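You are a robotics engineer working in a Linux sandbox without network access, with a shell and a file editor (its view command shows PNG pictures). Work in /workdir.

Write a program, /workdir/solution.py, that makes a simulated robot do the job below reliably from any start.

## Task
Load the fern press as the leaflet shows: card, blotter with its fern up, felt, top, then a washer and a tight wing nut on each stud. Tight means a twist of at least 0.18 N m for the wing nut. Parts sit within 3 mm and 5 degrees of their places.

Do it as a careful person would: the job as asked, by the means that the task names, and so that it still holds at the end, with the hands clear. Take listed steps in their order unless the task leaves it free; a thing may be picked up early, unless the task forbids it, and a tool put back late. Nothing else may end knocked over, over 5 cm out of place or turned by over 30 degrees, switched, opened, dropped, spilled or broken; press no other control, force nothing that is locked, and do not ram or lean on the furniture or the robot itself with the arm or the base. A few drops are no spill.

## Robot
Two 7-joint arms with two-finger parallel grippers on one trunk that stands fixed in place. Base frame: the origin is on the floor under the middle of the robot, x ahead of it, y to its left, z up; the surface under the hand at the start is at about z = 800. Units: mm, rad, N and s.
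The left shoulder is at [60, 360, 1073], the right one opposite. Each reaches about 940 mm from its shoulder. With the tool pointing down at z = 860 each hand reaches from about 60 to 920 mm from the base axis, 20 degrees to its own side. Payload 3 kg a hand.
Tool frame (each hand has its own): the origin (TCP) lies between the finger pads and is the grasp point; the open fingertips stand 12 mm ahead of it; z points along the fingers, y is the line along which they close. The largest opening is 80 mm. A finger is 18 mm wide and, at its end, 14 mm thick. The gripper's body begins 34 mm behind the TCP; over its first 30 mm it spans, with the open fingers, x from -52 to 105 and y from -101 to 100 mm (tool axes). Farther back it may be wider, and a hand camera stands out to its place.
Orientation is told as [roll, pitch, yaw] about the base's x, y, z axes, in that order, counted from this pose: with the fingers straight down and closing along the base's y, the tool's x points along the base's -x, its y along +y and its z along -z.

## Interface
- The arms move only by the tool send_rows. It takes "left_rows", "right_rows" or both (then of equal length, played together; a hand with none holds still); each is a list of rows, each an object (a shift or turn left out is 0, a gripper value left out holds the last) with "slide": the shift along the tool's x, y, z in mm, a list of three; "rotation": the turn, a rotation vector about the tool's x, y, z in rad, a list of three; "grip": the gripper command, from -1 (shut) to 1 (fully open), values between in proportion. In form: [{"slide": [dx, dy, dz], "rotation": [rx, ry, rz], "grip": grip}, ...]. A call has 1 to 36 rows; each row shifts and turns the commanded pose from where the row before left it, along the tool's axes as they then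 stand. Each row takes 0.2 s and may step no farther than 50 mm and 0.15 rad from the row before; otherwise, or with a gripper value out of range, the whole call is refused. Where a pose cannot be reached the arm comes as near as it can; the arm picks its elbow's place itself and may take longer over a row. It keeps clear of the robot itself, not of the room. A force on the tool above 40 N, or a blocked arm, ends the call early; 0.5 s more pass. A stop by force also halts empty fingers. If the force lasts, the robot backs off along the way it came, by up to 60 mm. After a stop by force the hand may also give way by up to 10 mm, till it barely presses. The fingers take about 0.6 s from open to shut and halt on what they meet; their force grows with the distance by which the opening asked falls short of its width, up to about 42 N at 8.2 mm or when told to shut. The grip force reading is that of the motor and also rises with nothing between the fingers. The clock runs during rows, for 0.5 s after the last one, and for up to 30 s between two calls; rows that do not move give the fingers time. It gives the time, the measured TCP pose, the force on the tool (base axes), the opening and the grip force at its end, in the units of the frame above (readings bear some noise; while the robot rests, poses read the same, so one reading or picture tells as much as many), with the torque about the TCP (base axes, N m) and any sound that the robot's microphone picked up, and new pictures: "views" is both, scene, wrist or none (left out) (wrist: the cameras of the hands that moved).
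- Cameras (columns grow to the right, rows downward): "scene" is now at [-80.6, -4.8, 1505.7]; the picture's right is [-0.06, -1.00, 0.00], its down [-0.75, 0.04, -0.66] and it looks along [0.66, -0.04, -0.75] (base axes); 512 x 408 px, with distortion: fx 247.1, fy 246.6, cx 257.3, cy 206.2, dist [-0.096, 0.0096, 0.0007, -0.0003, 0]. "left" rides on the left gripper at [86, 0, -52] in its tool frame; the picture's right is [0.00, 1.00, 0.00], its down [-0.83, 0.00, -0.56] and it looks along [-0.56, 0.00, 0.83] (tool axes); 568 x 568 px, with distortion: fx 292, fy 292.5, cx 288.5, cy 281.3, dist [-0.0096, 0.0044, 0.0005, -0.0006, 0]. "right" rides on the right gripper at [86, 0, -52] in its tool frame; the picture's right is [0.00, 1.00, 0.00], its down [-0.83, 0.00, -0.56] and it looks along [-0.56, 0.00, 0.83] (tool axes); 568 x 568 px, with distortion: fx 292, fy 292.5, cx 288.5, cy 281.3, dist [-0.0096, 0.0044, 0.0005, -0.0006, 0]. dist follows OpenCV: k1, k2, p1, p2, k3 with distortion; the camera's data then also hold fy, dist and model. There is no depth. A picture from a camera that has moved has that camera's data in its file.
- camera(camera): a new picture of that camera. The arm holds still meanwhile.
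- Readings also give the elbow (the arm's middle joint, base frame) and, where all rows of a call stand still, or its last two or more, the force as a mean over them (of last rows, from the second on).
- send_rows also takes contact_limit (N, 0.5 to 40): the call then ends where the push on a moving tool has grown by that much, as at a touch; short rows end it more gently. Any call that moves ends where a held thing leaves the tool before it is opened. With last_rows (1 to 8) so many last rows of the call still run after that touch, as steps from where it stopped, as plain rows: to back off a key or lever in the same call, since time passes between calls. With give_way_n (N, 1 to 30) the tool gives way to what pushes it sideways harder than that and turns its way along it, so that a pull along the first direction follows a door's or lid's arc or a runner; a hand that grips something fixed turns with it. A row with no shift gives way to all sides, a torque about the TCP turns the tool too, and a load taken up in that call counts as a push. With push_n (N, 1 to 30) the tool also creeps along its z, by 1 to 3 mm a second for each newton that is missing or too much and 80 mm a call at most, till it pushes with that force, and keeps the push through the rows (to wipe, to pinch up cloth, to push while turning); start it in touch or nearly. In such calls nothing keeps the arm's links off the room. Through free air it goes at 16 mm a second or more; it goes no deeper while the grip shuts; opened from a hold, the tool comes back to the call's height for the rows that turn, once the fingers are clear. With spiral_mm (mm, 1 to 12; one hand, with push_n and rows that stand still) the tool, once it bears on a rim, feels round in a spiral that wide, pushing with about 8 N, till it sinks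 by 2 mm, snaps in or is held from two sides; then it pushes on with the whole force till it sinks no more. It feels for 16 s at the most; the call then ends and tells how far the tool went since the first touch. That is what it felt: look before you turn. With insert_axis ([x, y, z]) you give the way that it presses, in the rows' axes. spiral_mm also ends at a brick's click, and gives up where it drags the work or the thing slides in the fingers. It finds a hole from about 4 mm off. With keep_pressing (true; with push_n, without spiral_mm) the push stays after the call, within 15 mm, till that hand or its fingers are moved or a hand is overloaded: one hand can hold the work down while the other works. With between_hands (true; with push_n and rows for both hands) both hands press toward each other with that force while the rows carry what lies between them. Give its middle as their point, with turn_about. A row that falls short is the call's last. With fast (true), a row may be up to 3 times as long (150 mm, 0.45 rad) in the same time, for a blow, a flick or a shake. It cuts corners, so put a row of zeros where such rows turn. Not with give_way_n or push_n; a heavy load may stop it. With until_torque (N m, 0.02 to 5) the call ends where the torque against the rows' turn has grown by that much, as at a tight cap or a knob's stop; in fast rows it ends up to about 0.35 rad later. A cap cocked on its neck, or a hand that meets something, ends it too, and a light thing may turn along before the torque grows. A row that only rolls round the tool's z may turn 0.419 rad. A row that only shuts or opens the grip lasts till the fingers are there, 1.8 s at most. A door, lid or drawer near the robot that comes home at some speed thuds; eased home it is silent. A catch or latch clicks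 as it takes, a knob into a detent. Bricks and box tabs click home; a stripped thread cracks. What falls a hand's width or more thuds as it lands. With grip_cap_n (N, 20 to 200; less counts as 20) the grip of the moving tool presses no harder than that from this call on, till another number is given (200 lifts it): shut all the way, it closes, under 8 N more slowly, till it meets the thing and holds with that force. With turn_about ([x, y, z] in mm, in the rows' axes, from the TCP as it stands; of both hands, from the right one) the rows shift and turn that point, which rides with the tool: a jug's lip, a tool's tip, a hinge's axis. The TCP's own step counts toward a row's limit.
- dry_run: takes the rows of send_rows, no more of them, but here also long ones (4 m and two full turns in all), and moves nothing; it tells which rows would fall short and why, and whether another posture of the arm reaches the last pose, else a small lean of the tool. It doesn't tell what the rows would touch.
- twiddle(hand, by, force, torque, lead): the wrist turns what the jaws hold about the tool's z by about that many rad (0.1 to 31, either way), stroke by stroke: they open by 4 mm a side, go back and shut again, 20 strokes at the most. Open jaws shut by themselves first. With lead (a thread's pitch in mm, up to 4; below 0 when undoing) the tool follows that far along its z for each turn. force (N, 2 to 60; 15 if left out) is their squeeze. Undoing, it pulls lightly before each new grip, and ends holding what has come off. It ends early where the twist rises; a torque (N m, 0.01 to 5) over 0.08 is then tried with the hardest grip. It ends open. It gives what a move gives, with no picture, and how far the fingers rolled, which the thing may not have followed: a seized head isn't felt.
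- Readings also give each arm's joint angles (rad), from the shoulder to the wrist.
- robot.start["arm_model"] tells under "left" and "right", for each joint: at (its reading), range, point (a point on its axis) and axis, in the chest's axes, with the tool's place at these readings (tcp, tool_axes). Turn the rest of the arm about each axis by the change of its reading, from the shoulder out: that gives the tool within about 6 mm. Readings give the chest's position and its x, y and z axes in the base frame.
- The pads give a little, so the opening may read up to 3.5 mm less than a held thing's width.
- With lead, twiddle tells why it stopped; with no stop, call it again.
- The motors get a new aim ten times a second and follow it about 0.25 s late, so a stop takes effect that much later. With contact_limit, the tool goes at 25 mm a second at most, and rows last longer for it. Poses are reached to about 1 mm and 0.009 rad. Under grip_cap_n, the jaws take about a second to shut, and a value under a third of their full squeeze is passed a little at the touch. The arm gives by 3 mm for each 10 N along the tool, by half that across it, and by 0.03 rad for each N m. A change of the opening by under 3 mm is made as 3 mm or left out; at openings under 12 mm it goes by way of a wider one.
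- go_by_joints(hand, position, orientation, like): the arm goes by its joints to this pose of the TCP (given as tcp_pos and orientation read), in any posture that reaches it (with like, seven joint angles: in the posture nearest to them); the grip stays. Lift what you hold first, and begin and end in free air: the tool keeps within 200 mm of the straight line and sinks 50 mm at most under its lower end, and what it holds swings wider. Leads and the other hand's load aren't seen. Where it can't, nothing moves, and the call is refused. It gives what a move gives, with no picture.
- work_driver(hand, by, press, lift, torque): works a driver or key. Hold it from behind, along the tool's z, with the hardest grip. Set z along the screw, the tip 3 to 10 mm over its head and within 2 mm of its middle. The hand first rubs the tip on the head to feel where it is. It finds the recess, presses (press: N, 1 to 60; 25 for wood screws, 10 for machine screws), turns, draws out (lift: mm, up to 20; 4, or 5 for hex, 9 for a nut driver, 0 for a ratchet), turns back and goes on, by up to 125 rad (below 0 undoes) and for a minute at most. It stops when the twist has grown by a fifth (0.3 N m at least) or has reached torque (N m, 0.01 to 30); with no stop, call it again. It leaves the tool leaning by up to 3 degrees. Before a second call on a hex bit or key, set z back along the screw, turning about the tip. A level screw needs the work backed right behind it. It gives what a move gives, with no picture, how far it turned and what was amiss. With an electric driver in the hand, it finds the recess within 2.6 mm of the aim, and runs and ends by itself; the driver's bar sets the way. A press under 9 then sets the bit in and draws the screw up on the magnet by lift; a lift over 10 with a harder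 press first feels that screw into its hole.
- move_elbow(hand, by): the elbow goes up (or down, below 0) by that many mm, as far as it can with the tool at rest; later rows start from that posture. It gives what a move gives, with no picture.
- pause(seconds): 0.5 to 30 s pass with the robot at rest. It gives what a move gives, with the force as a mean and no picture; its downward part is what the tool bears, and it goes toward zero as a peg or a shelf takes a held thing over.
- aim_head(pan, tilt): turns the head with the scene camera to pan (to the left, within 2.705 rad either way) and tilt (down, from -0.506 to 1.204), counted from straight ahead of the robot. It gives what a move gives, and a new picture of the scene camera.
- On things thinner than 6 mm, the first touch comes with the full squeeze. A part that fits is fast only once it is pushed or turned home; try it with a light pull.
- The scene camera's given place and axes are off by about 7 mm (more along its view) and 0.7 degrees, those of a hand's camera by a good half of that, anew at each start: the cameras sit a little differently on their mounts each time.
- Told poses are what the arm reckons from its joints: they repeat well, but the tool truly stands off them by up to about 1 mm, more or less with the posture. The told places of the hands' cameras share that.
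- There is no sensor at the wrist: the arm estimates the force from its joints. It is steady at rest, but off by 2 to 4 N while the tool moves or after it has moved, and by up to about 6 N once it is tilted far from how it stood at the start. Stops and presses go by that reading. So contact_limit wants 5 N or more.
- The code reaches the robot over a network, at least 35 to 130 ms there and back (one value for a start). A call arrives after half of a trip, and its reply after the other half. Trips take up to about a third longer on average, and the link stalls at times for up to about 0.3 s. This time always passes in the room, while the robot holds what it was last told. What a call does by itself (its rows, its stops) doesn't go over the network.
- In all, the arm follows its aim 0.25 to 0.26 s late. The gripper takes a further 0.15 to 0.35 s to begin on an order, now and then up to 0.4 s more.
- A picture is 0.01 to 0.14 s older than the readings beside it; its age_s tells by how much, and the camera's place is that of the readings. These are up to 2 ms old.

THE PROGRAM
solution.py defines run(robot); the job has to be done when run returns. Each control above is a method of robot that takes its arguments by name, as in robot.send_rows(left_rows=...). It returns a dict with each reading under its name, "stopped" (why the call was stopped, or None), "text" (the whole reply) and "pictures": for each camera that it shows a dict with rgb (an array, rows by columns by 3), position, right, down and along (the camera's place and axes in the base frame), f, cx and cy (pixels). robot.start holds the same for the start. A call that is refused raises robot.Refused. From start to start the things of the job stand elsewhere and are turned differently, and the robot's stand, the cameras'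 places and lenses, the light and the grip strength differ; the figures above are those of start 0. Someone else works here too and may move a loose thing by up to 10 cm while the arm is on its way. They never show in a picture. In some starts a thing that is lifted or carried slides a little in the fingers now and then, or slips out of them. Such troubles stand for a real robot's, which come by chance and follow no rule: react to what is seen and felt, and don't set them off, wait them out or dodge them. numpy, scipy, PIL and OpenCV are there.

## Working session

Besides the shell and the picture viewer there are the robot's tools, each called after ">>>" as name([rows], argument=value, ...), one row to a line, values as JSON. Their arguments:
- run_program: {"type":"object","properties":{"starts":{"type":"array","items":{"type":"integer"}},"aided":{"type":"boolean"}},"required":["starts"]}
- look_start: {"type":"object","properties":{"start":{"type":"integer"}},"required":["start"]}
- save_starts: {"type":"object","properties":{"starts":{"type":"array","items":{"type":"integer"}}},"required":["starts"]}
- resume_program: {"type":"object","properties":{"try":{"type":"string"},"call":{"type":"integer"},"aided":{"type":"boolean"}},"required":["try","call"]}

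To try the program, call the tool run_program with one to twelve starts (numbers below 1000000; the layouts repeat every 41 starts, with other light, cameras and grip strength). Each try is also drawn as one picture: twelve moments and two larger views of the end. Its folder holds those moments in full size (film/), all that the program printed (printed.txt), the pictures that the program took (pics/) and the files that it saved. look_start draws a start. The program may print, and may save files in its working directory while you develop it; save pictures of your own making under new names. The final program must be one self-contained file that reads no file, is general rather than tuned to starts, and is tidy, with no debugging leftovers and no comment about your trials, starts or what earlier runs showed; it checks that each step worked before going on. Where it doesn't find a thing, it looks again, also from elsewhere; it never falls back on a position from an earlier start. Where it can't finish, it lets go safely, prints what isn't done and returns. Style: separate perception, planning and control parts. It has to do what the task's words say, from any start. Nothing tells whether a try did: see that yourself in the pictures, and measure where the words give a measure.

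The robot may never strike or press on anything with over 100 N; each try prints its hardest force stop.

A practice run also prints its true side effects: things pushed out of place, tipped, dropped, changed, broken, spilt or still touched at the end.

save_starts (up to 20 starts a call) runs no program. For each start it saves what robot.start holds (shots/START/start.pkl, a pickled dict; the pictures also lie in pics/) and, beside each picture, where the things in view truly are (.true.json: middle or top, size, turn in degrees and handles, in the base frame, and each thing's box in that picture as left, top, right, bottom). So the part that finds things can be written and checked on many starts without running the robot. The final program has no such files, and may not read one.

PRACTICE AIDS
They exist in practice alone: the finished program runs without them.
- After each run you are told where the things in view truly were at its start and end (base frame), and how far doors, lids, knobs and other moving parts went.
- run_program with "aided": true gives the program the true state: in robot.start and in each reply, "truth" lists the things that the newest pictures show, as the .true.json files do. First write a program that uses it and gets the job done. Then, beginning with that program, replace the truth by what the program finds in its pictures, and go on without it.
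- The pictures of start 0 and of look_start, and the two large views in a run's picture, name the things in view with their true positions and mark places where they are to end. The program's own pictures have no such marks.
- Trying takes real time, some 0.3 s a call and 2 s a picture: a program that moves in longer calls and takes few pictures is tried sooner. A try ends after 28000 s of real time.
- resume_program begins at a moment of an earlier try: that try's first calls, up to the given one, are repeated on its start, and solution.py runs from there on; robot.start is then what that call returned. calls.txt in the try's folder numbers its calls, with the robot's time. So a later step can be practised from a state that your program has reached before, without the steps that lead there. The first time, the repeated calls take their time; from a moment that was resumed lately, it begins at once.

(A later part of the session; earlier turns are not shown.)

```bash
cd /workdir && sed -n 1131,1700p solution.py
```

```text
    """Ways to get the jaws round an edge of a fallen sheet (its z face up), the easiest first.

    Each is an opening, the tool's poses from beside the edge on, and where the sheet's middle ends.
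    """
    sides = sorted((sheet @ Pose.level((0, 0, 0), quarter * np.pi / 2) for quarter in range(4)),
                   key=lambda side: side.R[2, 0])
    asides = (0, 15, -15, 28, -28, 38, -38)
    for depth, aside, side in itertools.product((SHEET_GRIP, PAD_LENGTH, 12), asides, sides):
        tool = scoop_pose(side, thickness, thickness, 0, depth, aside)
        yield 18, [tool.at(0, 0, -depth - 8), tool], side.p
    last_pitch = np.arcsin((40 - thickness / 2) / (2 * SHEET_HALF))     # shutting the jaws does the rest
    choices = itertools.product(np.arange(20, 66, 5) * DEG, (16, 10, 6, 3), asides, sides)
    for pitch, depth, aside, side in sorted(choices, key=lambda c: c[0] / DEG - 1.5 * c[1] + 0.4 * abs(c[2])):
        if abs(side.R[2, 1]) > 0.5 or pitch - np.arcsin(side.R[2, 0]) > 68 * DEG:
            continue
        poses, hinge = [], side((SHEET_HALF, 0, -thickness / 2))
        for share in np.linspace(0, 1, 5):
            raised = side.turned(side.R[:, 1] * 0.7 * share * (pitch - last_pitch), hinge).at(3 * share, 0, 0)
            poses.append(scoop_pose(raised, thickness, 80, pitch + share * (last_pitch - pitch),
                                    depth + share ** 2 * (16 - depth), aside))
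        beside = poses[0].shifted(-side.R[:, 0] * (depth * np.cos(pitch) + 5))
        yield 80, [beside] + poses, raised.turned(side.R[:, 1] * last_pitch, hinge).p


def plan_scoop(place, sheet, thickness, flips, model):
    """The first scoop that is clear of all, else that only brushes something; a flip lays the z face down."""
    obstacles = sorted(place.obstacles(), key=lambda box: box.distance(sheet.p))
    for gap, (opening, poses, middle), flip in itertools.product((0.6, -2), scoops(sheet, thickness), flips):
        poses = [pose @ Pose.level((0, 0, 0), np.pi * flip) for pose in poses]
        way = poses + [poses[0].shifted(UP * lift) for lift in (15, 35, 60, 100)]
        if not place.failures(poses[1]) and all(clearance(pose, opening, obstacles) > gap for pose in way):
            if min(map(model.room, way)) > 0.1:
                return opening, poses, middle
    return None


NUDGE_OPENING = 36.0


def nudge_stroke(place, edge, height, beyond):
    """Where the fingers' sides begin and end to push in sheets at an edge of the press, or None.

    The tips pass at a height over the base's underside, and go so far beyond the sheets' place.
    """
    outward = place.base.R @ edge
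    end = place.base((0, 0, height + TIP)) + outward * (SHEET_HALF + 9.2)
    for yaw in sorted((bearing(outward), bearing(-outward)), key=abs):
        stroke = [Pose(end + outward * back, tool_axes(yaw)) for back in (16, -beyond)]
        if clearance(stroke[0], NUDGE_OPENING, place.obstacles()) > 0.5:
            return stroke
    return None


class Grasp:
    """A tool pose, the opening to come with and the width that the fingers should then meet."""

    def __init__(self, pose, width, opening, on_floor=False):
        self.pose, self.width, self.opening, self.on_floor = pose, width, opening, on_floor


def washer_grasp(place, washer, model):
    """Across the rim: past its underside where there is room, else with the tips on the floor."""
    obstacles, error = place.obstacles(washer), place.hover(washer(WASHER.points))
    obstacles.sort(key=lambda box: box.distance(washer.p))
    width, middle = 2 * WASHER_RADIUS, washer.p - error
    for aside, depth in itertools.product((0, -4, 4, -7, 7), (5.0, 2.5, 0.0)):
        choices = []
        for yaw in place.board.yaw + np.arange(0, 360, 5) * DEG:
            tool = Pose(middle + UP * (TIP - depth), tool_axes(yaw)).at(aside, 0, 0)
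            if abs(tool.R[:, 1] @ washer.R[:, 2]) > 0.1 or place.failures(tool) > 1:
                continue
            raised = tool.shifted(UP * (0 if depth else 3))
            gap = min(clearance(raised, opening, obstacles) for opening in (width + 6, width - 2.5))
            if gap > 1 and (depth or all(abs(place.floor_height(tool((0, y, 0))) - middle[2]) < 0.5
                                         for y in (-18, -11, 11, 18))):
                square = abs(np.cos(yaw - place.board.yaw)) * (not depth)
                choices.append((min(gap, 2.5) + min(model.room(tool), 0.2) * 10 + square, tool))
        if choices:
            tool = max(choices, key=lambda choice: choice[0])[1]
            return Grasp(tool.shifted(error), width, width + 6, on_floor=not depth)
    return None


# Pairs of opposite points on a nut: the wing tips, across the boss, along the bore.
NUT_PINCHES = np.array([((17, 0, 12.5), (-17, 0, 12.5)), ((0, 7, 6), (0, -7, 6)), ((0, 0, 0), (0, 0, 14))])


def pinch_poses(first, second):
    """Tool poses that close on two points, each with a cost for being shallow, leaning or off centre."""
    line = second - first
    slope = np.arcsin(unit(line)[2])
    slopes = np.unique(np.sign(slope) * np.maximum(abs(slope) - vec(23, 12) * DEG, 0))
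    for reach, lean, aside, rise, side in itertools.product(
            (5.5, 3.5, 2, 1.2), (0, 15, -15, 30, -30, 42, -42), (0, -5, 5),
            sorted(slopes[np.abs(slopes) < 0.7], key=abs), (1, -1)):
        across = side * (heading(bearing(line)) * np.cos(rise) + UP * np.sin(rise))
        along = turn(across * lean * DEG) @ unit(across * across[2] - UP)
        tips = (first + second) / 2 + along * (abs(line @ along) / 2 + reach)
        tool = Pose(tips, np.c_[np.cross(across, along), across, along]).at(aside, 0, -TIP)
        yield tool, 3 / reach + abs(lean) / 15 + abs(aside) / 2


def standing_lean(held):
    """The lean away from the camera that would bring a held nut upright."""
    return np.arctan2(held.R[0, 2], -held.R[2, 2])


def rough_pinches(nut):
    """Level pairs of points on either side of a nut, whichever way it lies."""
    middle, points = nut(NUT_MIDDLE), nut(NUT.points)
    for angle in np.arange(0, 180, 15) * DEG:
        extent = (points - middle) @ heading(angle)
        yield middle + np.outer((extent.min(), extent.max()), heading(angle))


def nut_grasp(place, nut, model):
    """The best way to take a nut that is not ready on its boss, or None."""
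    obstacles, error = place.obstacles(nut), place.hover(nut(NUT.points))
    obstacles.sort(key=lambda box: box.distance(nut.p))
    choices = []
    for rank, pair in enumerate([*nut(NUT_PINCHES), *rough_pinches(nut)]):
        width = np.linalg.norm(pair[1] - pair[0])
        for tool, cost in pinch_poses(*pair):
            wings_to_camera = tool.R[:, 0] @ nut.R[:, 2] > -0.2
            cost += 4 * min(rank, 3) + 3 * (not wings_to_camera)
            choices.append((cost, Grasp(tool, width, width + (6 if width > 18 else 12))))
    for _, grasp in sorted(choices, key=lambda choice: choice[0]):
        tool = grasp.pose.shifted(-error)
        if all(clearance(pose, opening, obstacles) > 0.3 for pose, opening in
               ((tool, grasp.opening), (tool, grasp.width - 1), (tool.at(0, 0, -20), grasp.opening))):
            if min(model.room(tool), model.room(tool.shifted(UP * 120))) > 0.07 and not place.failures(tool):
                grasp.on_floor = clearance(tool.shifted(-UP * 1.35), grasp.opening, place.floors()) < 0
                return grasp
    return None


BOSS_GRIP = TIP + 1.5           # height of the TCP over the underside of an upright nut


def boss_grasp(place, nut, model):
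    """From above and across the wings, or None."""
    tools = [Pose(nut.p + UP * BOSS_GRIP, tool_axes(nut.yaw + half)) for half in (0, np.pi)]
    tools.sort(key=lambda tool: abs(model.roll_offset(tool)))
    error = place.hover(nut.p[None])
    for tool in tools:
        if clearance(tool.shifted(-error), 22, place.obstacles(nut)) > 0.5 and place.failures(tool) < 2:
            return Grasp(tool, 2 * BOSS_RADIUS, 22)
    return None


def set_down_pose(points, axes, spot):
    """The tool's pose at which a load (points in the tool frame) or the fingertips just touch down."""
    lowest = (np.vstack([points, (-9, 0, TIP), (9, 0, TIP)]) @ axes[2]).min()
    return Pose(spot - (*axes[:2] @ points.mean(0), lowest), axes)


def stand_up_pose(place, held, opening, model, side):
    """On the press top near an edge, since there the hand can lie almost level; or None."""
    lean = min(standing_lean(held), 82 * DEG)
    if lean < -10 * DEG or held.R[:, 2] @ vec(np.sin(lean), 0, -np.cos(lean)) < np.cos(26 * DEG):
        return None
    for edge, inset, less in itertools.product((side, -side), (50, 58), (0, 6 * DEG)):
        outward = place.base.yaw + edge * np.pi / 2
        tool = set_down_pose(held(NUT.points), tool_axes(outward, lean - less, outward),
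                             place.deck((0, edge * inset, 0)))
        if clearance(tool.shifted(UP), opening, place.obstacles()) > 0 and model.room(tool) > 0.1:
            return tool
    return None


def lying_lean(held):
    """The lean at which a held nut that is let go comes to lie flat."""
    if abs(held.R[1, 2]) > 0.7 or held.R[0, 2] < -0.2:
        return 0.0
    return np.clip(standing_lean(held) % (2 * np.pi) - np.pi / 2, 0, 40 * DEG)


def lay_down_pose(place, points, lean, opening, model, side):
    """On a free spot of the mat, or None."""
    for spot, yaw in itertools.product(place.free_spots(side), place.board.yaw + side * vec(45, 0, -45, -90) * DEG):
        tool = set_down_pose(points, tool_axes(yaw, lean, yaw), spot)
        if model.room(tool) > 0.15 and clearance(tool.shifted(UP * 3), opening, place.obstacles()) > 1:
            return tool
    return None


def press_aside(place, part):
    """Where to slide the press so that there is room to take a part beside it, or None."""
    def gap(base, pose):
        return Box(base, (-75, 75), (-75, 75), (-20, 60)).distance(pose.p)

    beside = [pose for pose in place.washers + place.nuts if gap(place.base, pose) > 0]
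    goals = [goal for goal in (place.home.at(*shift, 0) for shift in ((0, 0), (0, -45), (0, 45), (-40, 0), (28, 0)))
             if all(gap(goal, pose) > min(gap(place.base, pose) - 2, 15) for pose in beside)]
    goal = max(goals, key=lambda goal: gap(goal, part), default=place.base)
    return goal if part in beside and gap(place.base, part) < min(70, gap(goal, part) - 15) else None


def holding_pose(place, side):
    """Shut fingertips on one edge of the top, the hand leaning well away from the other studs."""
    outward = place.base.yaw + side * np.pi / 2
    axes = tool_axes(outward, 65 * DEG, outward)
    return Pose(place.deck((0, side * 62, 8.2)) - axes[:, 2] * TIP, axes)


def stroke_grasp(nut, outward):
    """On a mounted nut's boss, at the yaw that leaves a long clockwise stroke with the camera outside."""
    middle = outward + 30 * DEG
    return Pose(nut.p + UP * BOSS_GRIP, tool_axes(middle + wrap(nut.yaw - middle, np.pi)))


TOP_IN_HAND = Pose((0, 0, TIP + 1.5 + TOP_THICKNESS), TOOL_DOWN)


def handle_grasp(top):
    return Grasp(top @ TOP_IN_HAND.inverse(), 2 * HANDLE_HALF[1], 45)


# =============================================================================
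# Control
# =============================================================================

TURN_STEP, ROLL_STEP = 0.145, 0.32          # of one row


class Setback(Exception):
    """A step did not work out; the job may look again and retry it."""


class Link:
    """Passes calls to the robot and keeps its newest readings."""

    def __init__(self, robot):
        self.robot = robot
        self.readings = dict(robot.start)

    def call(self, control, **arguments):
        try:
            reply = getattr(self.robot, control)(**arguments)
        except self.robot.Refused as refusal:
            raise Setback(f"{control} was refused: {refusal}") from None
        self.readings.update(reply)
        return reply


class Arm:
    """Moves one hand through poses given in the base frame."""

    def __init__(self, link, name):
        self.link, self.name = link, name
        self.model = ArmModel(link.readings, name)
        self.aim = self.pose            # where the last row left the commanded pose
        self.held = None                # pose of what it carries, in the tool frame
        self.parted = None              # where its last load was when it left the hand

    def reading(self, what):
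        return np.array(self.link.readings[f"{self.name}_{what}"], float)

    @property
    def pose(self):
        axes = Rotation.from_euler("xyz", self.reading("orientation")).as_matrix()
        return Pose(self.reading("tcp_pos"), axes @ TOOL_DOWN)

    @property
    def opening(self):
        return float(self.reading("opening"))

    @property
    def force(self):
        return self.reading("ft_force")

    @property
    def roll(self):
        return self.reading("joint angles")[6]

    def play(self, poses, opening=None, **options):
        """One row for each pose. Returns why the robot stopped early, or None."""
        for first in range(0, len(poses), 36):
            batch, rows, last = poses[first:first + 36], [], self.aim
            for pose in batch:
                rows.append({"slide": last.local(pose.p).tolist(),
                             "rotation": turn_vector(last.R.T @ pose.R).round(7).tolist()})
                last = pose
            if opening is not None:
                rows[:2][-1]["grip"] = float(np.clip(opening / 40 - 1, -1, 1))
            stopped = self.link.call("send_rows", **{f"{self.name}_rows": rows}, **options)["stopped"]
            self.aim = last
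            if self.held and (opening or self.opening < 1 or "left the tool" in str(stopped)):
                self.parted, self.held = self.pose @ self.held, None
            if stopped or np.linalg.norm(self.pose.p - last.p) > 12:
                self.aim = self.pose
                return stopped or "the pose is out of reach"
        return None

    def route(self, goals, step):
        """Poses one row apart along straight lines through the goals."""
        poses, begin = [], self.aim
        yaw = self.model.unwound_yaw(begin, self.roll)
        for goal in goals:
            swing, (swing_end, yaw_end) = swing_and_yaw(begin.R)[0], swing_and_yaw(goal.R)
            spin = wrap(yaw_end - yaw)
            if abs(spin) > 0.3:
                spin = self.model.unwound_yaw(goal) - yaw
            bend = np.linalg.norm(swing_end - swing)
            rolling = bend < 0.05 and abs(spin) > 0.5       # rows that only roll may turn farther
            turn_rows = 0 if rolling else np.hypot(abs(spin) + 0.5 * bend, bend) / TURN_STEP
            count = int(np.ceil(max(np.linalg.norm(goal.p - begin.p) / step, turn_rows, 1e-6)))
            on_way = np.clip(spin, *vec(-1, 1) * (count * TURN_STEP - bend)) if rolling else spin
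            for s in np.arange(1, count + 1) / count:
                axes = turn(swing + s * (swing_end - swing)) @ tool_axes(yaw + s * on_way)
                poses.append(Pose(begin.p + s * (goal.p - begin.p), axes))
            for angle in np.linspace(on_way, spin, int(np.ceil(abs(spin - on_way) / ROLL_STEP)) + 1)[1:]:
                poses.append(Pose(goal.p, turn(swing_end) @ tool_axes(yaw + angle)))
            begin, yaw = goal, yaw + spin
        return poses

    def move(self, *goals, step=45.0, opening=None, rest=0):
        """Through free air; raises a Setback where the hand does not get there."""
        poses = self.route(goals, step)
        loaded = self.held and not opening
        stopped = self.play(poses + poses[-1:] * rest, opening)
        if stopped or (loaded and not self.held):
            raise Setback(stopped or "the load left the fingers")
        miss = self.pose.p - self.aim.p
        twisted = turn_vector(self.pose.R @ self.aim.R.T)
        share = 1.0 if np.linalg.norm(miss) > 3.5 or np.linalg.norm(twisted) > 0.025 else 0.2
        self.aim = self.aim.turned(share * twisted).shifted(share * miss)

    def probe(self, goal, step=1.0, limit=8.0):
        """Creeps toward the goal; tells whether it touched something on the way."""
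        return bool(self.play(self.route([goal], step), contact_limit=limit))

    def grip(self, opening, force=None):
        """Sets the opening and waits for the fingers; returns the opening reached."""
        options = {} if force is None else {"grip_cap_n": force}
        self.play([self.aim], opening, **options)
        return self.opening

    def settle(self, goal, within=0.3, rounds=7):
        """Corrects the aim till the measured place is the goal's; the joints move in coarse steps."""
        self.play(self.route([goal], 10))
        for round_number in range(rounds):
            miss = goal.p - self.pose.p
            if np.linalg.norm(miss * (1, 1, 0.3)) < within + 0.03 * round_number:
                break
            self.play([self.aim.shifted(0.7 * miss / max(1, np.linalg.norm(miss) / 2))])


SIDES = {"left": 1, "right": -1}
PARK, READY = vec(330, 640, 1130), vec(480, 130, 1110)      # of the left hand
WING_CLEARANCE = 44.0           # an opening at which the fingers pass a nut's wings
STOP_TORQUE = 0.4               # the twist asked for, plus what the reading may be off by
HOLDING_FORCE = 14.0


class Hand(Arm):
    """An arm with its camera, at work in the workplace."""

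    def __init__(self, link, name):
        super().__init__(link, name)
        self.camera, self.side, self.place = Camera(), SIDES[name], None
        self.source = None              # the grasp by which it took its load

    def view(self):
        picture = self.link.call("camera", camera=self.name)["pictures"][self.name]
        screens = self.place.screens() if self.place else ()
        return View(picture, self.camera, self.pose, self.opening, screens)

    def travel(self, goal, **options):
        """Up, across and down."""
        load = 2.4 * self.held.p[2] if self.held else 0
        heights = travel_heights(self.place, self.aim, goal, load)
        corners = [pose.at_height(height) for pose, height in zip((self.aim, goal), heights) if pose.p[2] < height]
        self.move(*corners, goal, **options)

    @property
    def skew(self):
        """The twist of the upper arm, which creeps up as the wrist rolls to and fro."""
        return abs(self.reading("joint angles")[2])

    def resting_pose(self, point):
        return Pose(point * (1, self.side, 1), tool_axes(-self.side * 45 * DEG))

    @property
    def parked(self):
        return np.linalg.norm(self.aim.p - self.resting_pose(PARK).p) < 30

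    def swing_to(self, point):
        """High over the table by the joints, which also sets the elbow upright."""
        rest = self.resting_pose(point)
        with contextlib.suppress(Setback):
            self.link.call("go_by_joints", hand=self.name, position=rest.p.tolist(),
                           orientation=[0, 0, swing_and_yaw(rest.R)[1]], like=self.model.solve(rest)[0].tolist())
            self.aim = self.pose

    def park(self):
        if self.place is None:
            self.move(self.aim.at_height(PARK[2]), self.resting_pose(PARK))
        elif not self.parked:
            self.travel(self.resting_pose(PARK))
        if self.skew > 0.8 and not self.held:
            self.swing_to(PARK)

    def get_ready(self):
        if not self.held and (self.parked or self.skew > 1.2):
            if not self.parked:
                self.travel(self.resting_pose(READY))
            self.swing_to(READY)

    def look(self, target, distance, yaw=0.0, lean=0.0):
        self.travel(viewpoint(self.place, self.model, target, distance, yaw, lean), rest=1,
                    opening=None if self.held else 80)
        return self.view()

    def circle(self, point, last_yaw=None):
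        """Views from three sides with the TCP at a point, the newest first."""
        poses, views = viewpoints(self.place, self.model, point, self.side), []
        if poses is None:
            raise Setback("there is no room to look there")
        end = -self.aim.R[:, 0] if last_yaw is None else tool_axes(last_yaw)[:, 0]
        for pose in poses[::1 if poses[2].R[:, 0] @ end > 0 else -1]:
            (self.move if views else self.travel)(pose, rest=1, opening=None if self.held else 80)
            views.append(self.view())
        return views[::-1]

    def can_inspect(self, spot):
        return bool(viewpoints(self.place, self.model, self.place.over(spot), self.side))

    def close_views(self, spot):
        return self.circle(self.place.over(spot))

    def pick(self, grasp, thing, force=200, tolerance=2.0):
        """Comes down along the fingers and shuts them on a thing."""
        above, near = grasp.pose.at(0, 0, -22), grasp.pose.at(0, 0, -3)
        self.place.failed_grasps.append(grasp.pose)         # till it has worked
        self.grip(grasp.opening)
        self.travel(above)
        if self.probe(near, step=5, limit=10):
            self.move(above)
            raise Setback("the fingers came down on something")
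        self.settle(near if grasp.on_floor else grasp.pose, 0.5, 2)
        if grasp.on_floor:
            self.probe(self.aim.shifted(-UP * 8))
            self.play([self.aim.shifted(-UP * 0.8)])
        held = self.pose.inverse() @ thing
        halted = self.play([self.aim], 0, grip_cap_n=force)
        if halted or self.opening < 1 or abs(self.opening + 1.2 - grasp.width) > tolerance:
            self.grip(grasp.opening)
            self.move(above)
            raise Setback("the fingers missed")
        self.held, self.source = held, grasp
        self.place.failed_grasps.pop()

    def scoop(self, opening, poses):
        """Passes the lower finger under the edge of a sheet and raises it."""
        self.place.failed_grasps.append(poses[1])
        self.move(poses[0].at_height(self.aim.p[2] + 50), poses[0].shifted(UP * 25), opening=opening)
        if self.probe(poses[0], step=3) or self.probe(poses[1], step=2):
            self.move(poses[0].shifted(UP * 3), step=5)
            raise Setback("the fingers came down on something")
        self.move(*poses[1:], step=4)

    def nudge(self, stroke):
        self.travel(stroke[0].shifted(UP * 10), opening=NUDGE_OPENING)
        self.settle(stroke[0], 0.25, 4)
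        for _ in range(2):
            self.move(self.aim.shifted(stroke[1].p - self.pose.p), step=2)
        self.move(stroke[0])

    def set_down(self, pose, opening):
        self.travel(pose.shifted(UP * 20))
        if not self.probe(pose.shifted(UP * 3), step=4):
            self.probe(pose.shifted(-UP * 8))
        self.grip(opening)
        self.move(self.aim.shifted(UP * 24), step=12)

    def let_go(self):
        """Puts its load back where it was taken, or opens from what it grips on the press."""
        if self.held:
            self.set_down(self.source.pose, self.source.opening)
        elif 1 < self.opening < 25:
            self.grip(self.opening + 17)

    def touch(self, pose):
        """Sets the shut fingertips on what is at about that pose."""
        self.grip(0, 200)
        self.travel(pose.shifted(UP * 10))
        if not self.probe(pose.shifted(-UP * 10), step=2):
            raise Setback("the fingertips met nothing")

    def bear_down(self, force):
        """Keeps pressing straight down till the hand is moved again."""
        self.play([self.aim] * 10, push_n=force, insert_axis=(-self.aim.R[2]).tolist(), keep_pressing=True)
        self.aim = self.pose

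    def screw_stroke(self, nut, end_yaw, step):
        """Turns a gripped nut clockwise up to a yaw. Returns its new pose and whether it locked."""
        yaw = swing_and_yaw(self.aim.R)[1]
        angle = (yaw - end_yaw) % (2 * np.pi)
        begin, gap = self.aim.p, max(nut.p[2] - self.place.nut_seat, 0)

        def sunk(turned):
            return -UP * min(PITCH * turned / (2 * np.pi), gap)

        angles = np.linspace(0, angle, int(np.ceil(angle / step)) + 1)[1:]
        stopped = self.play([Pose(begin + sunk(a), tool_axes(yaw - a)) for a in angles], until_torque=STOP_TORQUE)
        turned = (yaw - swing_and_yaw(self.pose.R)[1] + 0.1) % (2 * np.pi) - 0.1
        if stopped and "torque" not in stopped:
            raise Setback(stopped)
        slip = min(step, turned) if stopped else 0      # the fingers run on for about a row
        return Pose.level(nut.p + sunk(turned), yaw - turned + slip), bool(stopped)

    def regrip(self, nut):
        """Opens, rolls back around the nut and shuts on its boss again."""
        if self.opening < WING_CLEARANCE - 3:
            self.grip(WING_CLEARANCE)
        self.settle(stroke_grasp(nut, self.place.outward(self.side)), 0.7, 2)
        if abs(self.grip(0, 200) + 1.2 - 2 * BOSS_RADIUS) > 2.5:
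            self.grip(WING_CLEARANCE)
            raise Setback("the fingers missed the nut's boss")


# =============================================================================
# The job
# =============================================================================

GOOD_MATCH = 0.55
# Places to look at on each half of the board, and how far the camera is turned outward (degrees).
SWEEPS = (((60, 190, 90), (-95, 230, 0), (-95, 70, 0)),
          ((150, 120, 90), (100, 330, 90), (-80, 330, 90), (-90, 100, 90)))
HEAD_POSTURES = ((0.0, 0.85), (0.4, 0.85), (-0.4, 0.85))
# In the tool frame; a held part's place is least certain toward and away from the camera.
FEELING_OFFSETS = ((0, 0), (0.9, 0), (-0.9, 0), (1.8, 0), (-1.8, 0), (0, 0.9), (0, -0.9), (2.8, 0), (-2.8, 0))
SHEET_STATIONS = ((30, -140), (-70, -230), (110, -290), (0, 60), (20, -420))      # in the board's frame
SETBACKS_IN_A_ROW, TIME_LIMIT = 7, 4500.0


def sure(body, what, least=GOOD_MATCH):
    if body is None or body.match < least:
        raise Setback(f"the {what} is not where it was looked for")
    return body.pose


class Job:
    def __init__(self, robot):
        self.link = Link(robot)
        self.hands = {name: Hand(self.link, name) for name in SIDES}
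        self.place = Workplace(Pose())
        self.surveyed = self.swept = self.straight = False

    def open_stages(self):
        """What is still to be done, in order, each with the step that gets on with it."""
        place = self.place
        stages = [("find the press", self.survey, self.surveyed),
                  *[(f"lay the {name}", self.load_sheet, name in place.stack) for name in SHEETS],
                  ("put the top on", self.load_top, "top" in place.stack),
                  ("find the nuts", self.find_nuts, self.swept),
                  ("put all washers on", self.load_washer, place.washer_on == STUD_NUMBERS),
                  ("put all nuts on", self.load_nut, set(place.nut_on) == STUD_NUMBERS),
                  ("tighten all nuts", self.tighten_side, place.tight == STUD_NUMBERS),
                  ("leave the press where it stood", self.straighten_press, self.straight)]
        return {what: step for what, step, done in stages if not done}

    def run(self):
        in_a_row = 0
        while self.open_stages() and in_a_row < SETBACKS_IN_A_ROW and self.link.readings["clock"] < TIME_LIMIT:
            what, step = next(iter(self.open_stages().items()))
            try:
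                if in_a_row:
                    self.recover()
```

```bash
cd /workdir && sed -n 1701,2000p solution.py
```

```text
                step()
                in_a_row = 0
            except (Setback, ValueError, cv2.error) as setback:        # the last two from a fit gone astray
                print(f"Setback while trying to {what}: {setback}")
                in_a_row += 1

    def recover(self):
        """Frees the hands of all but a sheet, which would not stand again, and finds the press."""
        for hand in self.lowest_first():
            if hand.held:
                self.other(hand).park()
            if len(self.place.stack) >= len(SHEETS):
                hand.let_go()
        if self.surveyed:
            with contextlib.suppress(Setback):
                self.find_base(self.take(next(hand for hand in self.lowest_first() if not hand.held)))

    def finish(self):
        for hand in sorted(self.lowest_first(), key=lambda hand: bool(hand.held)):
            for step in (hand.let_go, hand.park):
                with contextlib.suppress(Setback):
                    step()
        left = ", ".join(self.open_stages())
        print(f"Not done: {left}." if left else "The press is loaded and its nuts are tight.")

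    # ---- choosing a hand

    def other(self, hand):
        return self.hands["right" if hand.name == "left" else "left"]

    def lowest_first(self):
        return sorted(self.hands.values(), key=lambda hand: hand.aim.p[2])

    def hand_for(self, point):
        """The hand on that side, unless the point is too near its shoulder."""
        hand = self.hands[self.place.side_of(point)]
        tool = Pose(point + UP * 40, tool_axes(self.place.outward(hand.side)))
        return hand if hand.model.room(tool) > 0.11 else self.other(hand)

    def take(self, hand):
        """Gives one hand the table to itself."""
        self.other(hand).park()
        hand.get_ready()
        return hand

    # ---- finding things

    def find_mat(self):
        for pan, tilt in HEAD_POSTURES:
            picture = self.link.call("aim_head", pan=pan, tilt=tilt)["pictures"]["scene"]
            board = find_board(View(picture, Camera()))
            if board:
                return board
        raise Setback("the board is not in view")

    def survey(self):
        for hand in self.hands.values():
            hand.park()
        self.place = place = Workplace(self.find_mat())
        views = []
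        for hand in self.hands.values():
            own = []
            for x, y, distance, yaw in ((-25, 120, 390, 0), (0, 100, 275, -75), (-15, 20, 262, 70), (-25, 0, 200, 0)):
                target = place.base((x, y * hand.side, BASE_THICKNESS))
                axes = tool_axes(place.board.yaw + hand.side * yaw * DEG)
                hand.move(look_pose(target, distance, axes), rest=1, opening=80)
                own.append(hand.view())
            hand.park()
            base = calibrate(own, place.base)
            place.base = sure(base, "press base", 0)
            views += own
        board = place.base.at(*-np.array(BASE_PLACE))
        mat = locate(views, MAT, board, 10, 1 * DEG, LOOSE_SLACK)
        top = locate(views, TOP, mat.pose.at(*TOP_PLACE), 15, 2 * DEG, LOOSE_SLACK)
        washers = [locate(views[3:] + views[:3], WASHER, mat.pose.at(*at), 8, 0, (6, 6, 4, 0, 0, 0))
                   for at in RAIL_PLACES]
        refine_calibration(views, [base] + [body for body in [mat, top] + washers if body.match > GOOD_MATCH])
        place.base = place.home = sure(base, "press base")
        place.top = top.pose
        place.board = mat.pose.at_height(base.pose.p[2])
        place.washers = [washer.pose for washer in washers]
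        place.racked = {name: slot_pose(place.board, slot) for name, slot in zip(SHEETS, SLOTS)}
        for hand in self.hands.values():
            hand.place = place
            balance_colours([view for view in views if view.camera is hand.camera], place.board)
        self.name_sheets()
        self.surveyed = True

    def name_sheets(self):
        """From the bluest to the brownest they are felt, blotter and card."""
        hand, warmth = self.take(self.hands["right"]), {}
        for sheet in list(self.place.racked.values())[::-1]:
            warmth[sheet] = warmth_of(self.view_racked(hand, sheet), sheet.at(0, 0, 3))
        self.place.racked = dict(zip(BLUE_TO_BROWN, sorted(warmth, key=warmth.get)))

    def track_base(self, views, radius=8.0):
        place = self.place
        shape = press_shape(place.stack_height, "top" in place.stack)
        body = locate(views, shape, place.base, radius, radius / 150, (6, 6, 0.5, 0, 0, 0.08))
        place.base = sure(body, "press base", 0.45 if radius < 20 else 0.6).at_height(place.board.p[2])

    def find_base(self, hand):
        """Looks where the press was, and all around if it is not there."""
        try:
            self.track_base([hand.look(self.place.deck((-10, 0, 0)), 200)])
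        except Setback:
            wide = hand.look(self.place.deck((-10, 0, 0)), 340)
            wide.screens = []
            self.track_base([wide], 115)
            self.track_base([hand.look(self.place.deck((-10, 0, 0)), 200)])

    def sweep(self, spots_in):
        """Yields spots worth a close look: where a load left the hand, then those in wide views."""
        place, parted = self.place, self.lowest_first()[0].parted
        if parted:
            yield vec(*parted.p[:2], place.floor_height(parted.p) + 3)
        for stations in SWEEPS:
            for hand in self.lowest_first():
                self.take(hand)
                views = [hand.look(place.board((x, y * hand.side, 0)), 260, -hand.side * yaw * DEG)
                         for x, y, yaw in stations]
                for view, area in itertools.product(views, place.search_areas()):
                    yield from (spot for spot in spots_in(view, area)
                                if place.side_of(spot) == hand.name and self.hand_for(spot).can_inspect(spot))

    # ---- sheets

    def view_racked(self, hand, sheet):
        hand.travel(sheet_grasp(sheet.at(85, 0, 42), False), rest=1, opening=80)
        return hand.view()

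    def load_sheet(self):
        hand, name = self.take(self.hands["right"]), list(SHEETS)[len(self.place.stack)]
        if name in self.place.racked:
            self.pick_sheet(hand, name)
        elif not hand.held:
            self.retrieve_sheet(hand, name)
        if hand.held:
            self.lay_sheet(hand, name)
        self.square_sheet(name)

    def pick_sheet(self, hand, name):
        view = self.view_racked(hand, self.place.racked[name])
        view.screens = []
        sheet = sure(find_racked_sheet([view], name, self.place.racked.pop(name)), name, 0.4)
        flip = name != "blotter" or shows_fern(view, sheet)
        hand.travel(sheet_grasp(sheet, flip).shifted(UP * 60), rest=1, opening=36)
        close = hand.view()
        close.screens = []
        sheet = sure(find_racked_sheet([view, close], name, sheet), name, 0.4)
        grasp = sheet_grasp(sheet, flip)
        hand.move(grasp.shifted(UP * 40), grasp, step=15)
        self.shut_on_sheet(hand, name, sheet.p)
        upright = grasp.shifted((sheet((-SHEET_HALF, 0, 0)) - grasp.p) * (1, 1, 0))
        hand.move(upright.shifted(UP * 5), upright.shifted(UP * 30), step=10)

    def shut_on_sheet(self, hand, name, middle):
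        if abs(hand.grip(0, 200) - SHEETS[name] + 1) > 2:
            hand.grip(36)
            raise Setback(f"the fingers missed the {name}")
        hand.held = Pose(hand.pose.local(middle) * (1, 0, 1), SHEET_IN_HAND.R)
        hand.source = Grasp(hand.aim, SHEETS[name], 18)

    def find_strayed_sheet(self, hand, name):
        """A sheet that is neither in its slot nor flat in the press, and the plainest view of it; or Nones."""
        place = self.place
        for station in SHEET_STATIONS:
            over, views = place.board.at(*station, 2 * SHEET_HALF + 80), []
            for least in (0.45, 0.62):
                views = hand.circle(over.p) + views
                for other, expected in place.racked.items():
                    place.racked[other] = find_racked_sheet(views, other, expected).pose
                for view in views:
                    view.screens = place.screens() + place.sheets()
                body = fit_strayed_sheet(views, name, place.may_be_strayed_sheet)
                if body is None or body.match < least:
                    break
                over = body.pose.at_height(over.p[2] - 40)
            else:
                sheet = body.pose @ Pose(R=turn(EX * np.pi * (body.pose.R[2, 2] < 0)))
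                return sheet, max(views, key=lambda view: abs(unit(sheet.local(view.pose.p))[2]))
        return None, None

    def retrieve_sheet(self, hand, name):
        """Takes up a sheet that has fallen, unless it has come to lie in the press."""
        place = self.place
        with contextlib.suppress(Setback):
            if self.inspect_laid_sheet(hand, name, 0.76).tilt < DEG:
                return
        sheet, view = self.find_strayed_sheet(hand, name)
        if sheet is None:
            return
        flips = (False, True)
        if name == "blotter":
            flips = (shows_fern(view, sheet) != (sheet.local(view.pose.p)[2] > 0),)
        scoop = plan_scoop(place, sheet, SHEETS[name], flips, hand.model)
        if scoop is None:
            raise Setback(f"no finger gets under the {name}")
        opening, poses, middle = scoop
        hand.scoop(opening, poses)
        self.shut_on_sheet(hand, name, middle)
        hand.move(hand.aim.at(0, 0, -25).shifted(UP * 15), step=8)
        hand.move(hand.aim.at_height(place.board.p[2] + 4 * SHEET_HALF + 25))

    def watch_sheet(self, hand, name, radius, spin):
        """Finds how the sheet sits in the hand, and where the base is, by the other hand's camera."""
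        view = self.other(hand).view()
        body = locate([view], SHEET_SHAPES[name], hand.pose @ hand.held, radius, spin,
                      (8, 8, 0.7, 0.005, 0.02, 0.1))
        hand.held = hand.pose.inverse() @ sure(body, f"held {name}", 0.45)
        view.screens.append(Box(body.pose, (-70, 70), (-70, 70), (-3, 3)))
        self.track_base([view])

    def lay_sheet(self, hand, name):
        place, thickness = self.place, SHEETS[name]
        far_edge = SHEET_HALF - 2.5 - 0.55 * thickness

        def goal(lift):
            return (sloped_sheet(place.deck, thickness, LAY_SLOPE, far_edge) @ hand.held.inverse()).shifted(UP * lift)

        hand.move(*sheet_way(place, hand.aim), goal(90), goal(55), step=35)
        self.other(hand).look(place.base((0, 0, 30)), 280, -np.pi / 2, 10 * DEG)
        self.watch_sheet(hand, name, 29, 30 * DEG)
        hand.move(goal(55), goal(8), step=12, rest=1)
        self.watch_sheet(hand, name, 14, 5 * DEG)
        hand.move(goal(0.5), step=4)
        for opening in (30, 55):
            hand.grip(opening)
            hand.move(hand.aim.at(0, -12, 0), step=6)
        hand.grip(80)
        hand.move(*lowering_poses(place.deck, hand.aim, 80, far_edge))
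        hand.move(hand.aim.shifted(-place.base.R[:, 0] * 34), step=4)
        hand.move(hand.aim.shifted(place.base.R @ (-10, -20, 90)))

    def inspect_laid_sheet(self, hand, name, least=GOOD_MATCH):
        view = hand.look(self.place.deck((-10, 0, 0)), 190)
        self.track_base([view])
        if name_by_colour(view, self.place.deck) != name:
            raise Setback(f"the {name} is not in the press")
        return sure(find_laid_sheet(view, name, self.place.deck), f"laid {name}", least)

    def square_sheet(self, name):
        """Checks that the sheet lies flat between the studs, and nudges it to the middle.

        Laying it drags those under it toward the robot, so one nudge is for the whole stack.
        """
        hand, place = self.take(self.hands["right"]), self.place
        stack_even, nudged = not place.stack, []
        for nudges_left in range(5, -1, -1):
            sheet = self.inspect_laid_sheet(hand, name)
            off, hanging = place.base.local(sheet((0, 0, -20))) * (1, 1, 0), sheet.tilt > DEG
            if hanging or stack_even:
                edge = np.sign(off) * (np.abs(off) == np.abs(off).max())
                height = place.stack_height + max(1, 2 * SHEET_HALF * np.sin(sheet.tilt) - 15)
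            else:
                edge, height = -EX, BASE_THICKNESS + 1
            stroke = nudge_stroke(place, edge, height, 0.7 * sum(edge @ old > 0 for old in nudged[-2:]))
            if (stack_even and not hanging and np.abs(off).max() < 1.4) or not nudges_left or not stroke:
                break
            hand.nudge(stroke)
            nudged.append(edge)
            stack_even = stack_even or not hanging
        if hanging or np.abs(off).max() > 2.5:
            raise Setback(f"the {name} lies off its place")
        place.stack.append(name)

    # ---- top

    def load_top(self):
        """Puts the top over the studs; it counts as loaded once it is seen to lie on the felt."""
        hand, place = self.take(self.hands["left"]), self.place
        place.top = self.find_top(hand)
        hand.parted = None
        if np.linalg.norm(place.top.p - place.deck.p) < 4.5:
            place.stack.append("top")
            return
        hand.pick(handle_grasp(place.top), place.top, tolerance=3)
        hand.held, place.top = TOP_IN_HAND, None
        hand.move(hand.aim.shifted(UP * 20), step=10)
        self.lay_top(hand)

    def find_top(self, hand):
        expected = self.place.top or hand.parted
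        for strayed in (False, True):
            if strayed:
                wide = hand.look(expected((-10, 0, 0)), 300)
                expected = find_strayed_top(wide, expected, self.place.board.p[2]).pose
            views = [hand.look(expected((-10, 0, TOP_THICKNESS)), 200, yaw) for yaw in (0, -np.pi / 2)[:1 + strayed]]
            body = locate(views, TOP, expected, 15, 4 * DEG, FREE_SLACK if strayed else LOOSE_SLACK)
            if body.match > GOOD_MATCH:
                break
        return sure(body, "top")

    def lay_top(self, hand):
        place = self.place
        for aside, lift, radius in ((25, 22, 10), (22, 6, 4)):
            goal = place.base.at(aside, 0, STUD_HEIGHT + lift) @ hand.held.inverse()
            hand.move(hand.aim.at_height(goal.p[2]), goal, step=25, rest=1)
            view = hand.view()
            poses = [hand.pose @ hand.held.at(0, 0, -slid) for slid in np.arange(0, 16, 2.5)]
```

```bash
cd /workdir && sed -n 2001,2289p solution.py
```

```text
            top = sure(fit([view], TOP, poses, (4, 1, 6, 0.003, 0.05, 0.005))[0], "held top", 0.45)
            hand.held = hand.pose.inverse() @ top
            view.screens.append(Box(top, (-75, 75), (-75, 75), (0, TOP_THICKNESS)))
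            self.track_base([view], radius)
        seat = place.deck @ hand.held.inverse()
        hand.settle(place.base.at(0, 0, STUD_HEIGHT + 4) @ hand.held.inverse())
        hand.probe(hand.aim.at_height(seat.p[2] - 5), step=2)
        if hand.pose.p[2] > seat.p[2] + 3:
            raise Setback("the top did not go over the studs")
        hand.grip(45)

    # ---- small parts

    def slide_press(self, goal):
        """By the handle of its top."""
        hand, place = self.take(self.hands["left"]), self.place
        for play in (1.5, 2, 2.5, 3):
            self.find_base(hand)
            if flat_distance(place.base.p, goal.p) < play and abs(wrap(place.base.yaw - goal.yaw)) < play * DEG:
                return
            hand.pick(handle_grasp(place.deck.at(0, 0, -TOP_THICKNESS)), place.base, tolerance=3)
            tool, hand.held = goal.at_height(place.base.p[2]) @ hand.held.inverse(), None
            hand.move(tool, step=4)
            hand.grip(45)
            place.base = goal
        raise Setback("the press does not slide to its place")

    def make_room(self, part):
        goal = press_aside(self.place, part)
        if goal is None:
            self.place.failed_grasps.clear()
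            raise Setback("there is no room to take the part")
        self.slide_press(goal)

    def free_stud(self, hand, taken):
        """The first one round the front of the press from the far corner on the hand's side."""
        return min(STUD_NUMBERS - set(taken), key=lambda number: hand.side * bearing(STUDS[number]) % (2 * np.pi))

    def pinpoint_stud(self, hand, number):
        """The stud's tip as this hand reckons it, and the last view of it."""
        place = self.place
        stud = place.stud(number)
        views = hand.circle(stud((0, 0, STUD_HEIGHT + 30)), place.outward(hand.side) + np.pi / 2)
        return sure(fit_stud(views, place.stack_height + 5, stud), "stud")((0, 0, STUD_HEIGHT)), views[0]

    def check_held(self, hand, view, shape, rim_height):
        """Allows for a part that has slid in the fingers, and puts back one that has tipped."""
        play = max(TIP + rim_height - hand.held.p[2] - 1, 0)
        body = find_held(view, shape, hand.held, play)
        shift = (view.tool.local(body.pose.p) - hand.held.p) * (1, 0, 1)
        if body.match > GOOD_MATCH and body.pose.tilt > 18 * DEG:
            hand.let_go()
            raise Setback("the part tipped in the fingers")
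        if body.match > GOOD_MATCH:
            hand.held = hand.held.shifted(likely_slide(hand.held, shift, play))

    def lower_onto_stud(self, hand, tip, depth):
        """Feels for the stud with the hole of the held part."""
        axes, hole = tool_axes(swing_and_yaw(hand.aim.R)[1]), hand.held.p
        for offset in FEELING_OFFSETS:
            hand.settle(Pose(tip + UP * 2.5 - axes @ hole, axes).at(*offset, 0))
            hand.probe(hand.aim.shifted(-UP * (2.5 + depth)), step=1.3)
            if not hand.held:
                raise Setback("the part left the fingers")
            if hand.pose(hole)[2] < tip[2] - 6:
                return
            hand.move(hand.aim.shifted(UP * 4))
        raise Setback("the hole did not go over the stud")

    # ---- washers

    def load_washer(self):
        place = self.place
        if len(place.washers) + len(place.washer_on) < len(STUDS):
            self.find_washer()
            return
        hand = self.pick_washer()
        number = self.free_stud(hand, place.washer_on)
        tip, view = self.pinpoint_stud(hand, number)
        self.check_held(hand, view, WASHER, WASHER_THICKNESS)
        self.lower_onto_stud(hand, tip, 9)
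        hand.grip(30)
        hand.move(hand.aim.shifted(UP * 35), step=15, rest=1, opening=50)
        seat = Pose(tip).at_height(place.deck.p[2])
        sure(locate([hand.view()], WASHER, seat, 1.5, 0, (1, 1, 1, 0, 0, 0)), "washer on its stud", 0.45)
        place.washer_on.add(number)

    def find_washer(self):
        place = self.place
        seen = [pose.p for pose in place.washers + list(map(place.stud, place.washer_on))]
        seen += [nut((x, 0, z)) for nut in place.nuts for x, z in ((0, 4), (-8, 12), (8, 12))]
        for spot in self.sweep(washer_spots):
            if all(flat_distance(spot, old) > 12 for old in seen):
                seen.append(spot)
                if self.inspect_washer(spot):
                    return
        raise Setback("a washer is missing")

    def inspect_washer(self, spot):
        """Looks closely for a washer near a spot and notes it; returns its pose or None."""
        place = self.place
        body = fit_washer(self.take(self.hand_for(spot)).close_views(spot), spot)
        place.washers = [pose for pose in place.washers if flat_distance(pose.p, spot) > 9]
        if body.match < 0.65 or any(flat_distance(body.pose.p, old.p) < 5 for old in place.washers):
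            return None
        number = place.stud_under(body.pose.p)
        if number is None:
            place.washers.append(body.pose)
        else:
            place.washer_on.add(number)
        return body.pose

    def pick_washer(self):
        """Takes the outermost washer on the side that is served next, once it lies flat and free."""
        place = self.place
        side = np.sign(STUDS[min(STUD_NUMBERS - place.washer_on)][1])
        spot = max(place.washers, key=lambda pose: side * place.board.local(pose.p)[1]).p
        for _ in range(5):
            hand, washer = self.hand_for(spot), self.inspect_washer(spot)
            if washer not in place.washers:
                raise Setback("the washer is not where it was looked for")
            grasp = washer_grasp(place, washer, hand.model)
            if grasp is None:
                self.free_washer(hand, washer)
                continue
            hand.pick(grasp, washer)
            place.washers.remove(washer)
            hand.move(hand.aim.shifted(UP * 12), step=6)
            if washer.tilt < 8 * DEG and abs(hand.held.p[0]) < 5:
                hand.held = Pose(hand.held.p * (1, 0, 1), TOOL_DOWN)
                return hand
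            pose = lay_down_pose(place, hand.held(WASHER.points), 0, grasp.opening, hand.model, hand.side) or grasp.pose
            spot = pose(hand.held.p)
            hand.set_down(pose, grasp.opening)
        raise Setback("the washer can't be taken")

    def free_washer(self, hand, washer):
        nut = next((nut for nut in self.place.nuts if flat_distance(nut.p, washer.p) < 50), None)
        if nut and not press_aside(self.place, washer):
            self.inspect_nut(self.turn_nut(hand, nut, may_stand=False))
        else:
            self.make_room(washer)

    # ---- nuts

    def load_nut(self):
        place = self.place
        if len(place.nuts) + len(place.nut_on) < len(STUDS):
            if not self.find_nuts():
                raise Setback("a nut is missing")
            return
        hand = self.pick_nut()
        number = self.free_stud(hand, place.nut_on)
        tip, view = self.pinpoint_stud(hand, number)
        self.check_held(hand, view, NUT, BOSS_HEIGHT)
        self.lower_onto_stud(hand, tip, 10)
        nut, outward = hand.pose @ hand.held, place.outward(hand.side)
        hand.held, place.nut_on[number] = None, nut
        hand.play([Pose(hand.aim.p, tool_axes(outward + np.pi / 2))])
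        nut, _ = hand.screw_stroke(nut, outward - np.pi / 2, 0.4)
        hand.regrip(nut)
        place.nut_on[number], _ = hand.screw_stroke(nut, outward, 0.4)
        hand.grip(WING_CLEARANCE)

    def find_nuts(self):
        """Looks around till all nuts are known; tells whether they are."""
        place, self.swept = self.place, True
        seen = [pose(NUT_MIDDLE) for pose in place.nuts + list(place.nut_on.values())]
        for spot in self.sweep(brass_spots):
            if all(flat_distance(spot, old) > 20 for old in seen):
                nut = self.inspect_nut(spot)
                seen += [spot, nut(NUT_MIDDLE)] if nut else [spot]
            if len(place.nuts) + len(place.nut_on) >= len(STUDS):
                return True
        return False

    def inspect_nut(self, spot):
        """Looks closely for a nut near a spot and notes it; returns its pose or None."""
        place = self.place
        body = fit_nut(self.take(self.hand_for(spot)).close_views(spot), spot)
        gone = [spot, body.pose(NUT_MIDDLE)]
        place.nuts = [pose for pose in place.nuts if min(flat_distance(pose(NUT_MIDDLE), p) for p in gone) > 9]
        if body.match < GOOD_MATCH:
            return None
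        number = place.stud_under(body.pose.p)
        if number is None or body.pose.tilt > 15 * DEG:
            place.nuts.append(body.pose)
        else:
            place.nut_on[number] = body.pose
        return body.pose

    def pick_nut(self):
        """Takes a nut upright by its boss, after turning it over as often as that needs."""
        place = self.place
        nuts = sorted(place.nuts, key=lambda pose: flat_distance(pose.p, place.base.p))
        spot = next((nut for nut in nuts if nut_grasp(place, nut, self.hand_for(nut.p).model)), nuts[0])(NUT_MIDDLE)
        for _ in range(6):
            hand, nut = self.hand_for(spot), self.inspect_nut(spot)
            if nut not in place.nuts:
                raise Setback("the nut is not where it was looked for")
            grasp = boss_grasp(place, nut, hand.model) if nut.tilt < 10 * DEG else None
            if grasp:
                hand.pick(grasp, nut)
                hand.held = Pose(hand.held.p * (1, 0, 1), TOOL_DOWN)
                place.nuts.remove(nut)
                return hand
            spot = self.turn_nut(hand, nut)
        raise Setback("the nut does not stand up")

    def turn_nut(self, hand, nut, may_stand=True):
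        """Stands a nut on the press top if that can be done, else brings it where there is room.

        Returns where its middle should then be.
        """
        place = self.place
        grasp = nut_grasp(place, nut, hand.model)
        if grasp is None:
            self.make_room(nut)
            return nut(NUT_MIDDLE)
        hand.pick(grasp, nut, force=20, tolerance=np.inf)
        place.nuts.remove(nut)
        hand.move(hand.aim.at(0, 0, -25), step=10, rest=1)
        view = hand.view()
        body = fit([view], NUT, [view.tool @ hand.held], (2, 2, 2, 0.3, 0.2, 0.3), True)[0]
        if body.match > GOOD_MATCH:
            hand.held = view.tool.inverse() @ body.pose
        opening = hand.opening + 8 if body.match > GOOD_MATCH else WING_CLEARANCE
        means = opening, hand.model, hand.side
        pose = ((may_stand and stand_up_pose(place, hand.held, *means))
                or lay_down_pose(place, hand.held(NUT.points), lying_lean(hand.held), *means) or grasp.pose)
        spot = (pose @ hand.held)(NUT_MIDDLE)
        hand.set_down(pose, opening)
        return spot

    # ---- tightening

    def tighten_side(self):
        """One hand bears on the top's edge, since the press would spin before a nut is tight."""
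        place = self.place
        loose = STUD_NUMBERS - place.tight
        hand = self.hands[place.side_of(place.stud(max(loose)).p)]
        holder = self.take(self.other(hand))
        self.find_base(holder)
        holder.touch(holding_pose(place, holder.side))
        for number in loose:
            if STUDS[number][1] * hand.side > 0:
                holder.bear_down(HOLDING_FORCE)
                self.tighten(hand, number)
                place.tight.add(number)
        hand.park()

    def inspect_mounted_nut(self, hand, number):
        place = self.place
        spot = place.stud(number).at_height(place.nut_seat + 3)(NUT_MIDDLE)
        body = fit_nut(hand.close_views(spot), spot)
        if body.match < GOOD_MATCH or body.pose.tilt > 15 * DEG or flat_distance(body.pose.p, spot) > 14:
            del place.nut_on[number]
            raise Setback("a nut is not on its stud")
        return Pose.level(body.pose.p, body.pose.yaw)

    def tighten(self, hand, number):
        """Runs a nut down till it locks on its washer, and again from a fresh grip."""
        place, outward = self.place, self.place.outward(hand.side)
        nut = self.inspect_mounted_nut(hand, number)
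        hand.grip(WING_CLEARANCE)
        hand.travel(stroke_grasp(nut, outward).shifted(UP * 5))
        locked = False
        for _ in range(28):
            before = nut
            hand.regrip(nut)
            step = 0.06 if locked else 0.15 if nut.p[2] < place.nut_seat + 0.5 else 0.4
            nut, locked = hand.screw_stroke(nut, outward - np.pi / 2, step)
            if locked and abs(wrap(nut.yaw - before.yaw, np.pi)) < 15 * DEG and step < 0.1:
                break
        hand.grip(WING_CLEARANCE)
        if not locked or nut.p[2] > place.nut_seat + 1.5:
            raise Setback("the nut does not get tight on its washer")

    def straighten_press(self):
        self.slide_press(self.place.home)
        self.straight = True


def run(robot):
    job = Job(robot)
    try:
        job.run()
    finally:
        job.finish()
```

```bash
cd /workdir && cp solution.py bak/final_035.py && md5sum solution.py && grep -n "open(\|pickle\|truth\|DEV" solution.py; df -h /workdir | tail -1; free -m
```

```text
b30a8b71b6c09889752e0a46aae0ec70  solution.py
/dev/vda        252G   13G   69G  16% /
               total        used        free      shared  buff/cache   available
Mem:            3984         369        3452          13         417        3615
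Swap:              0           0           0
```

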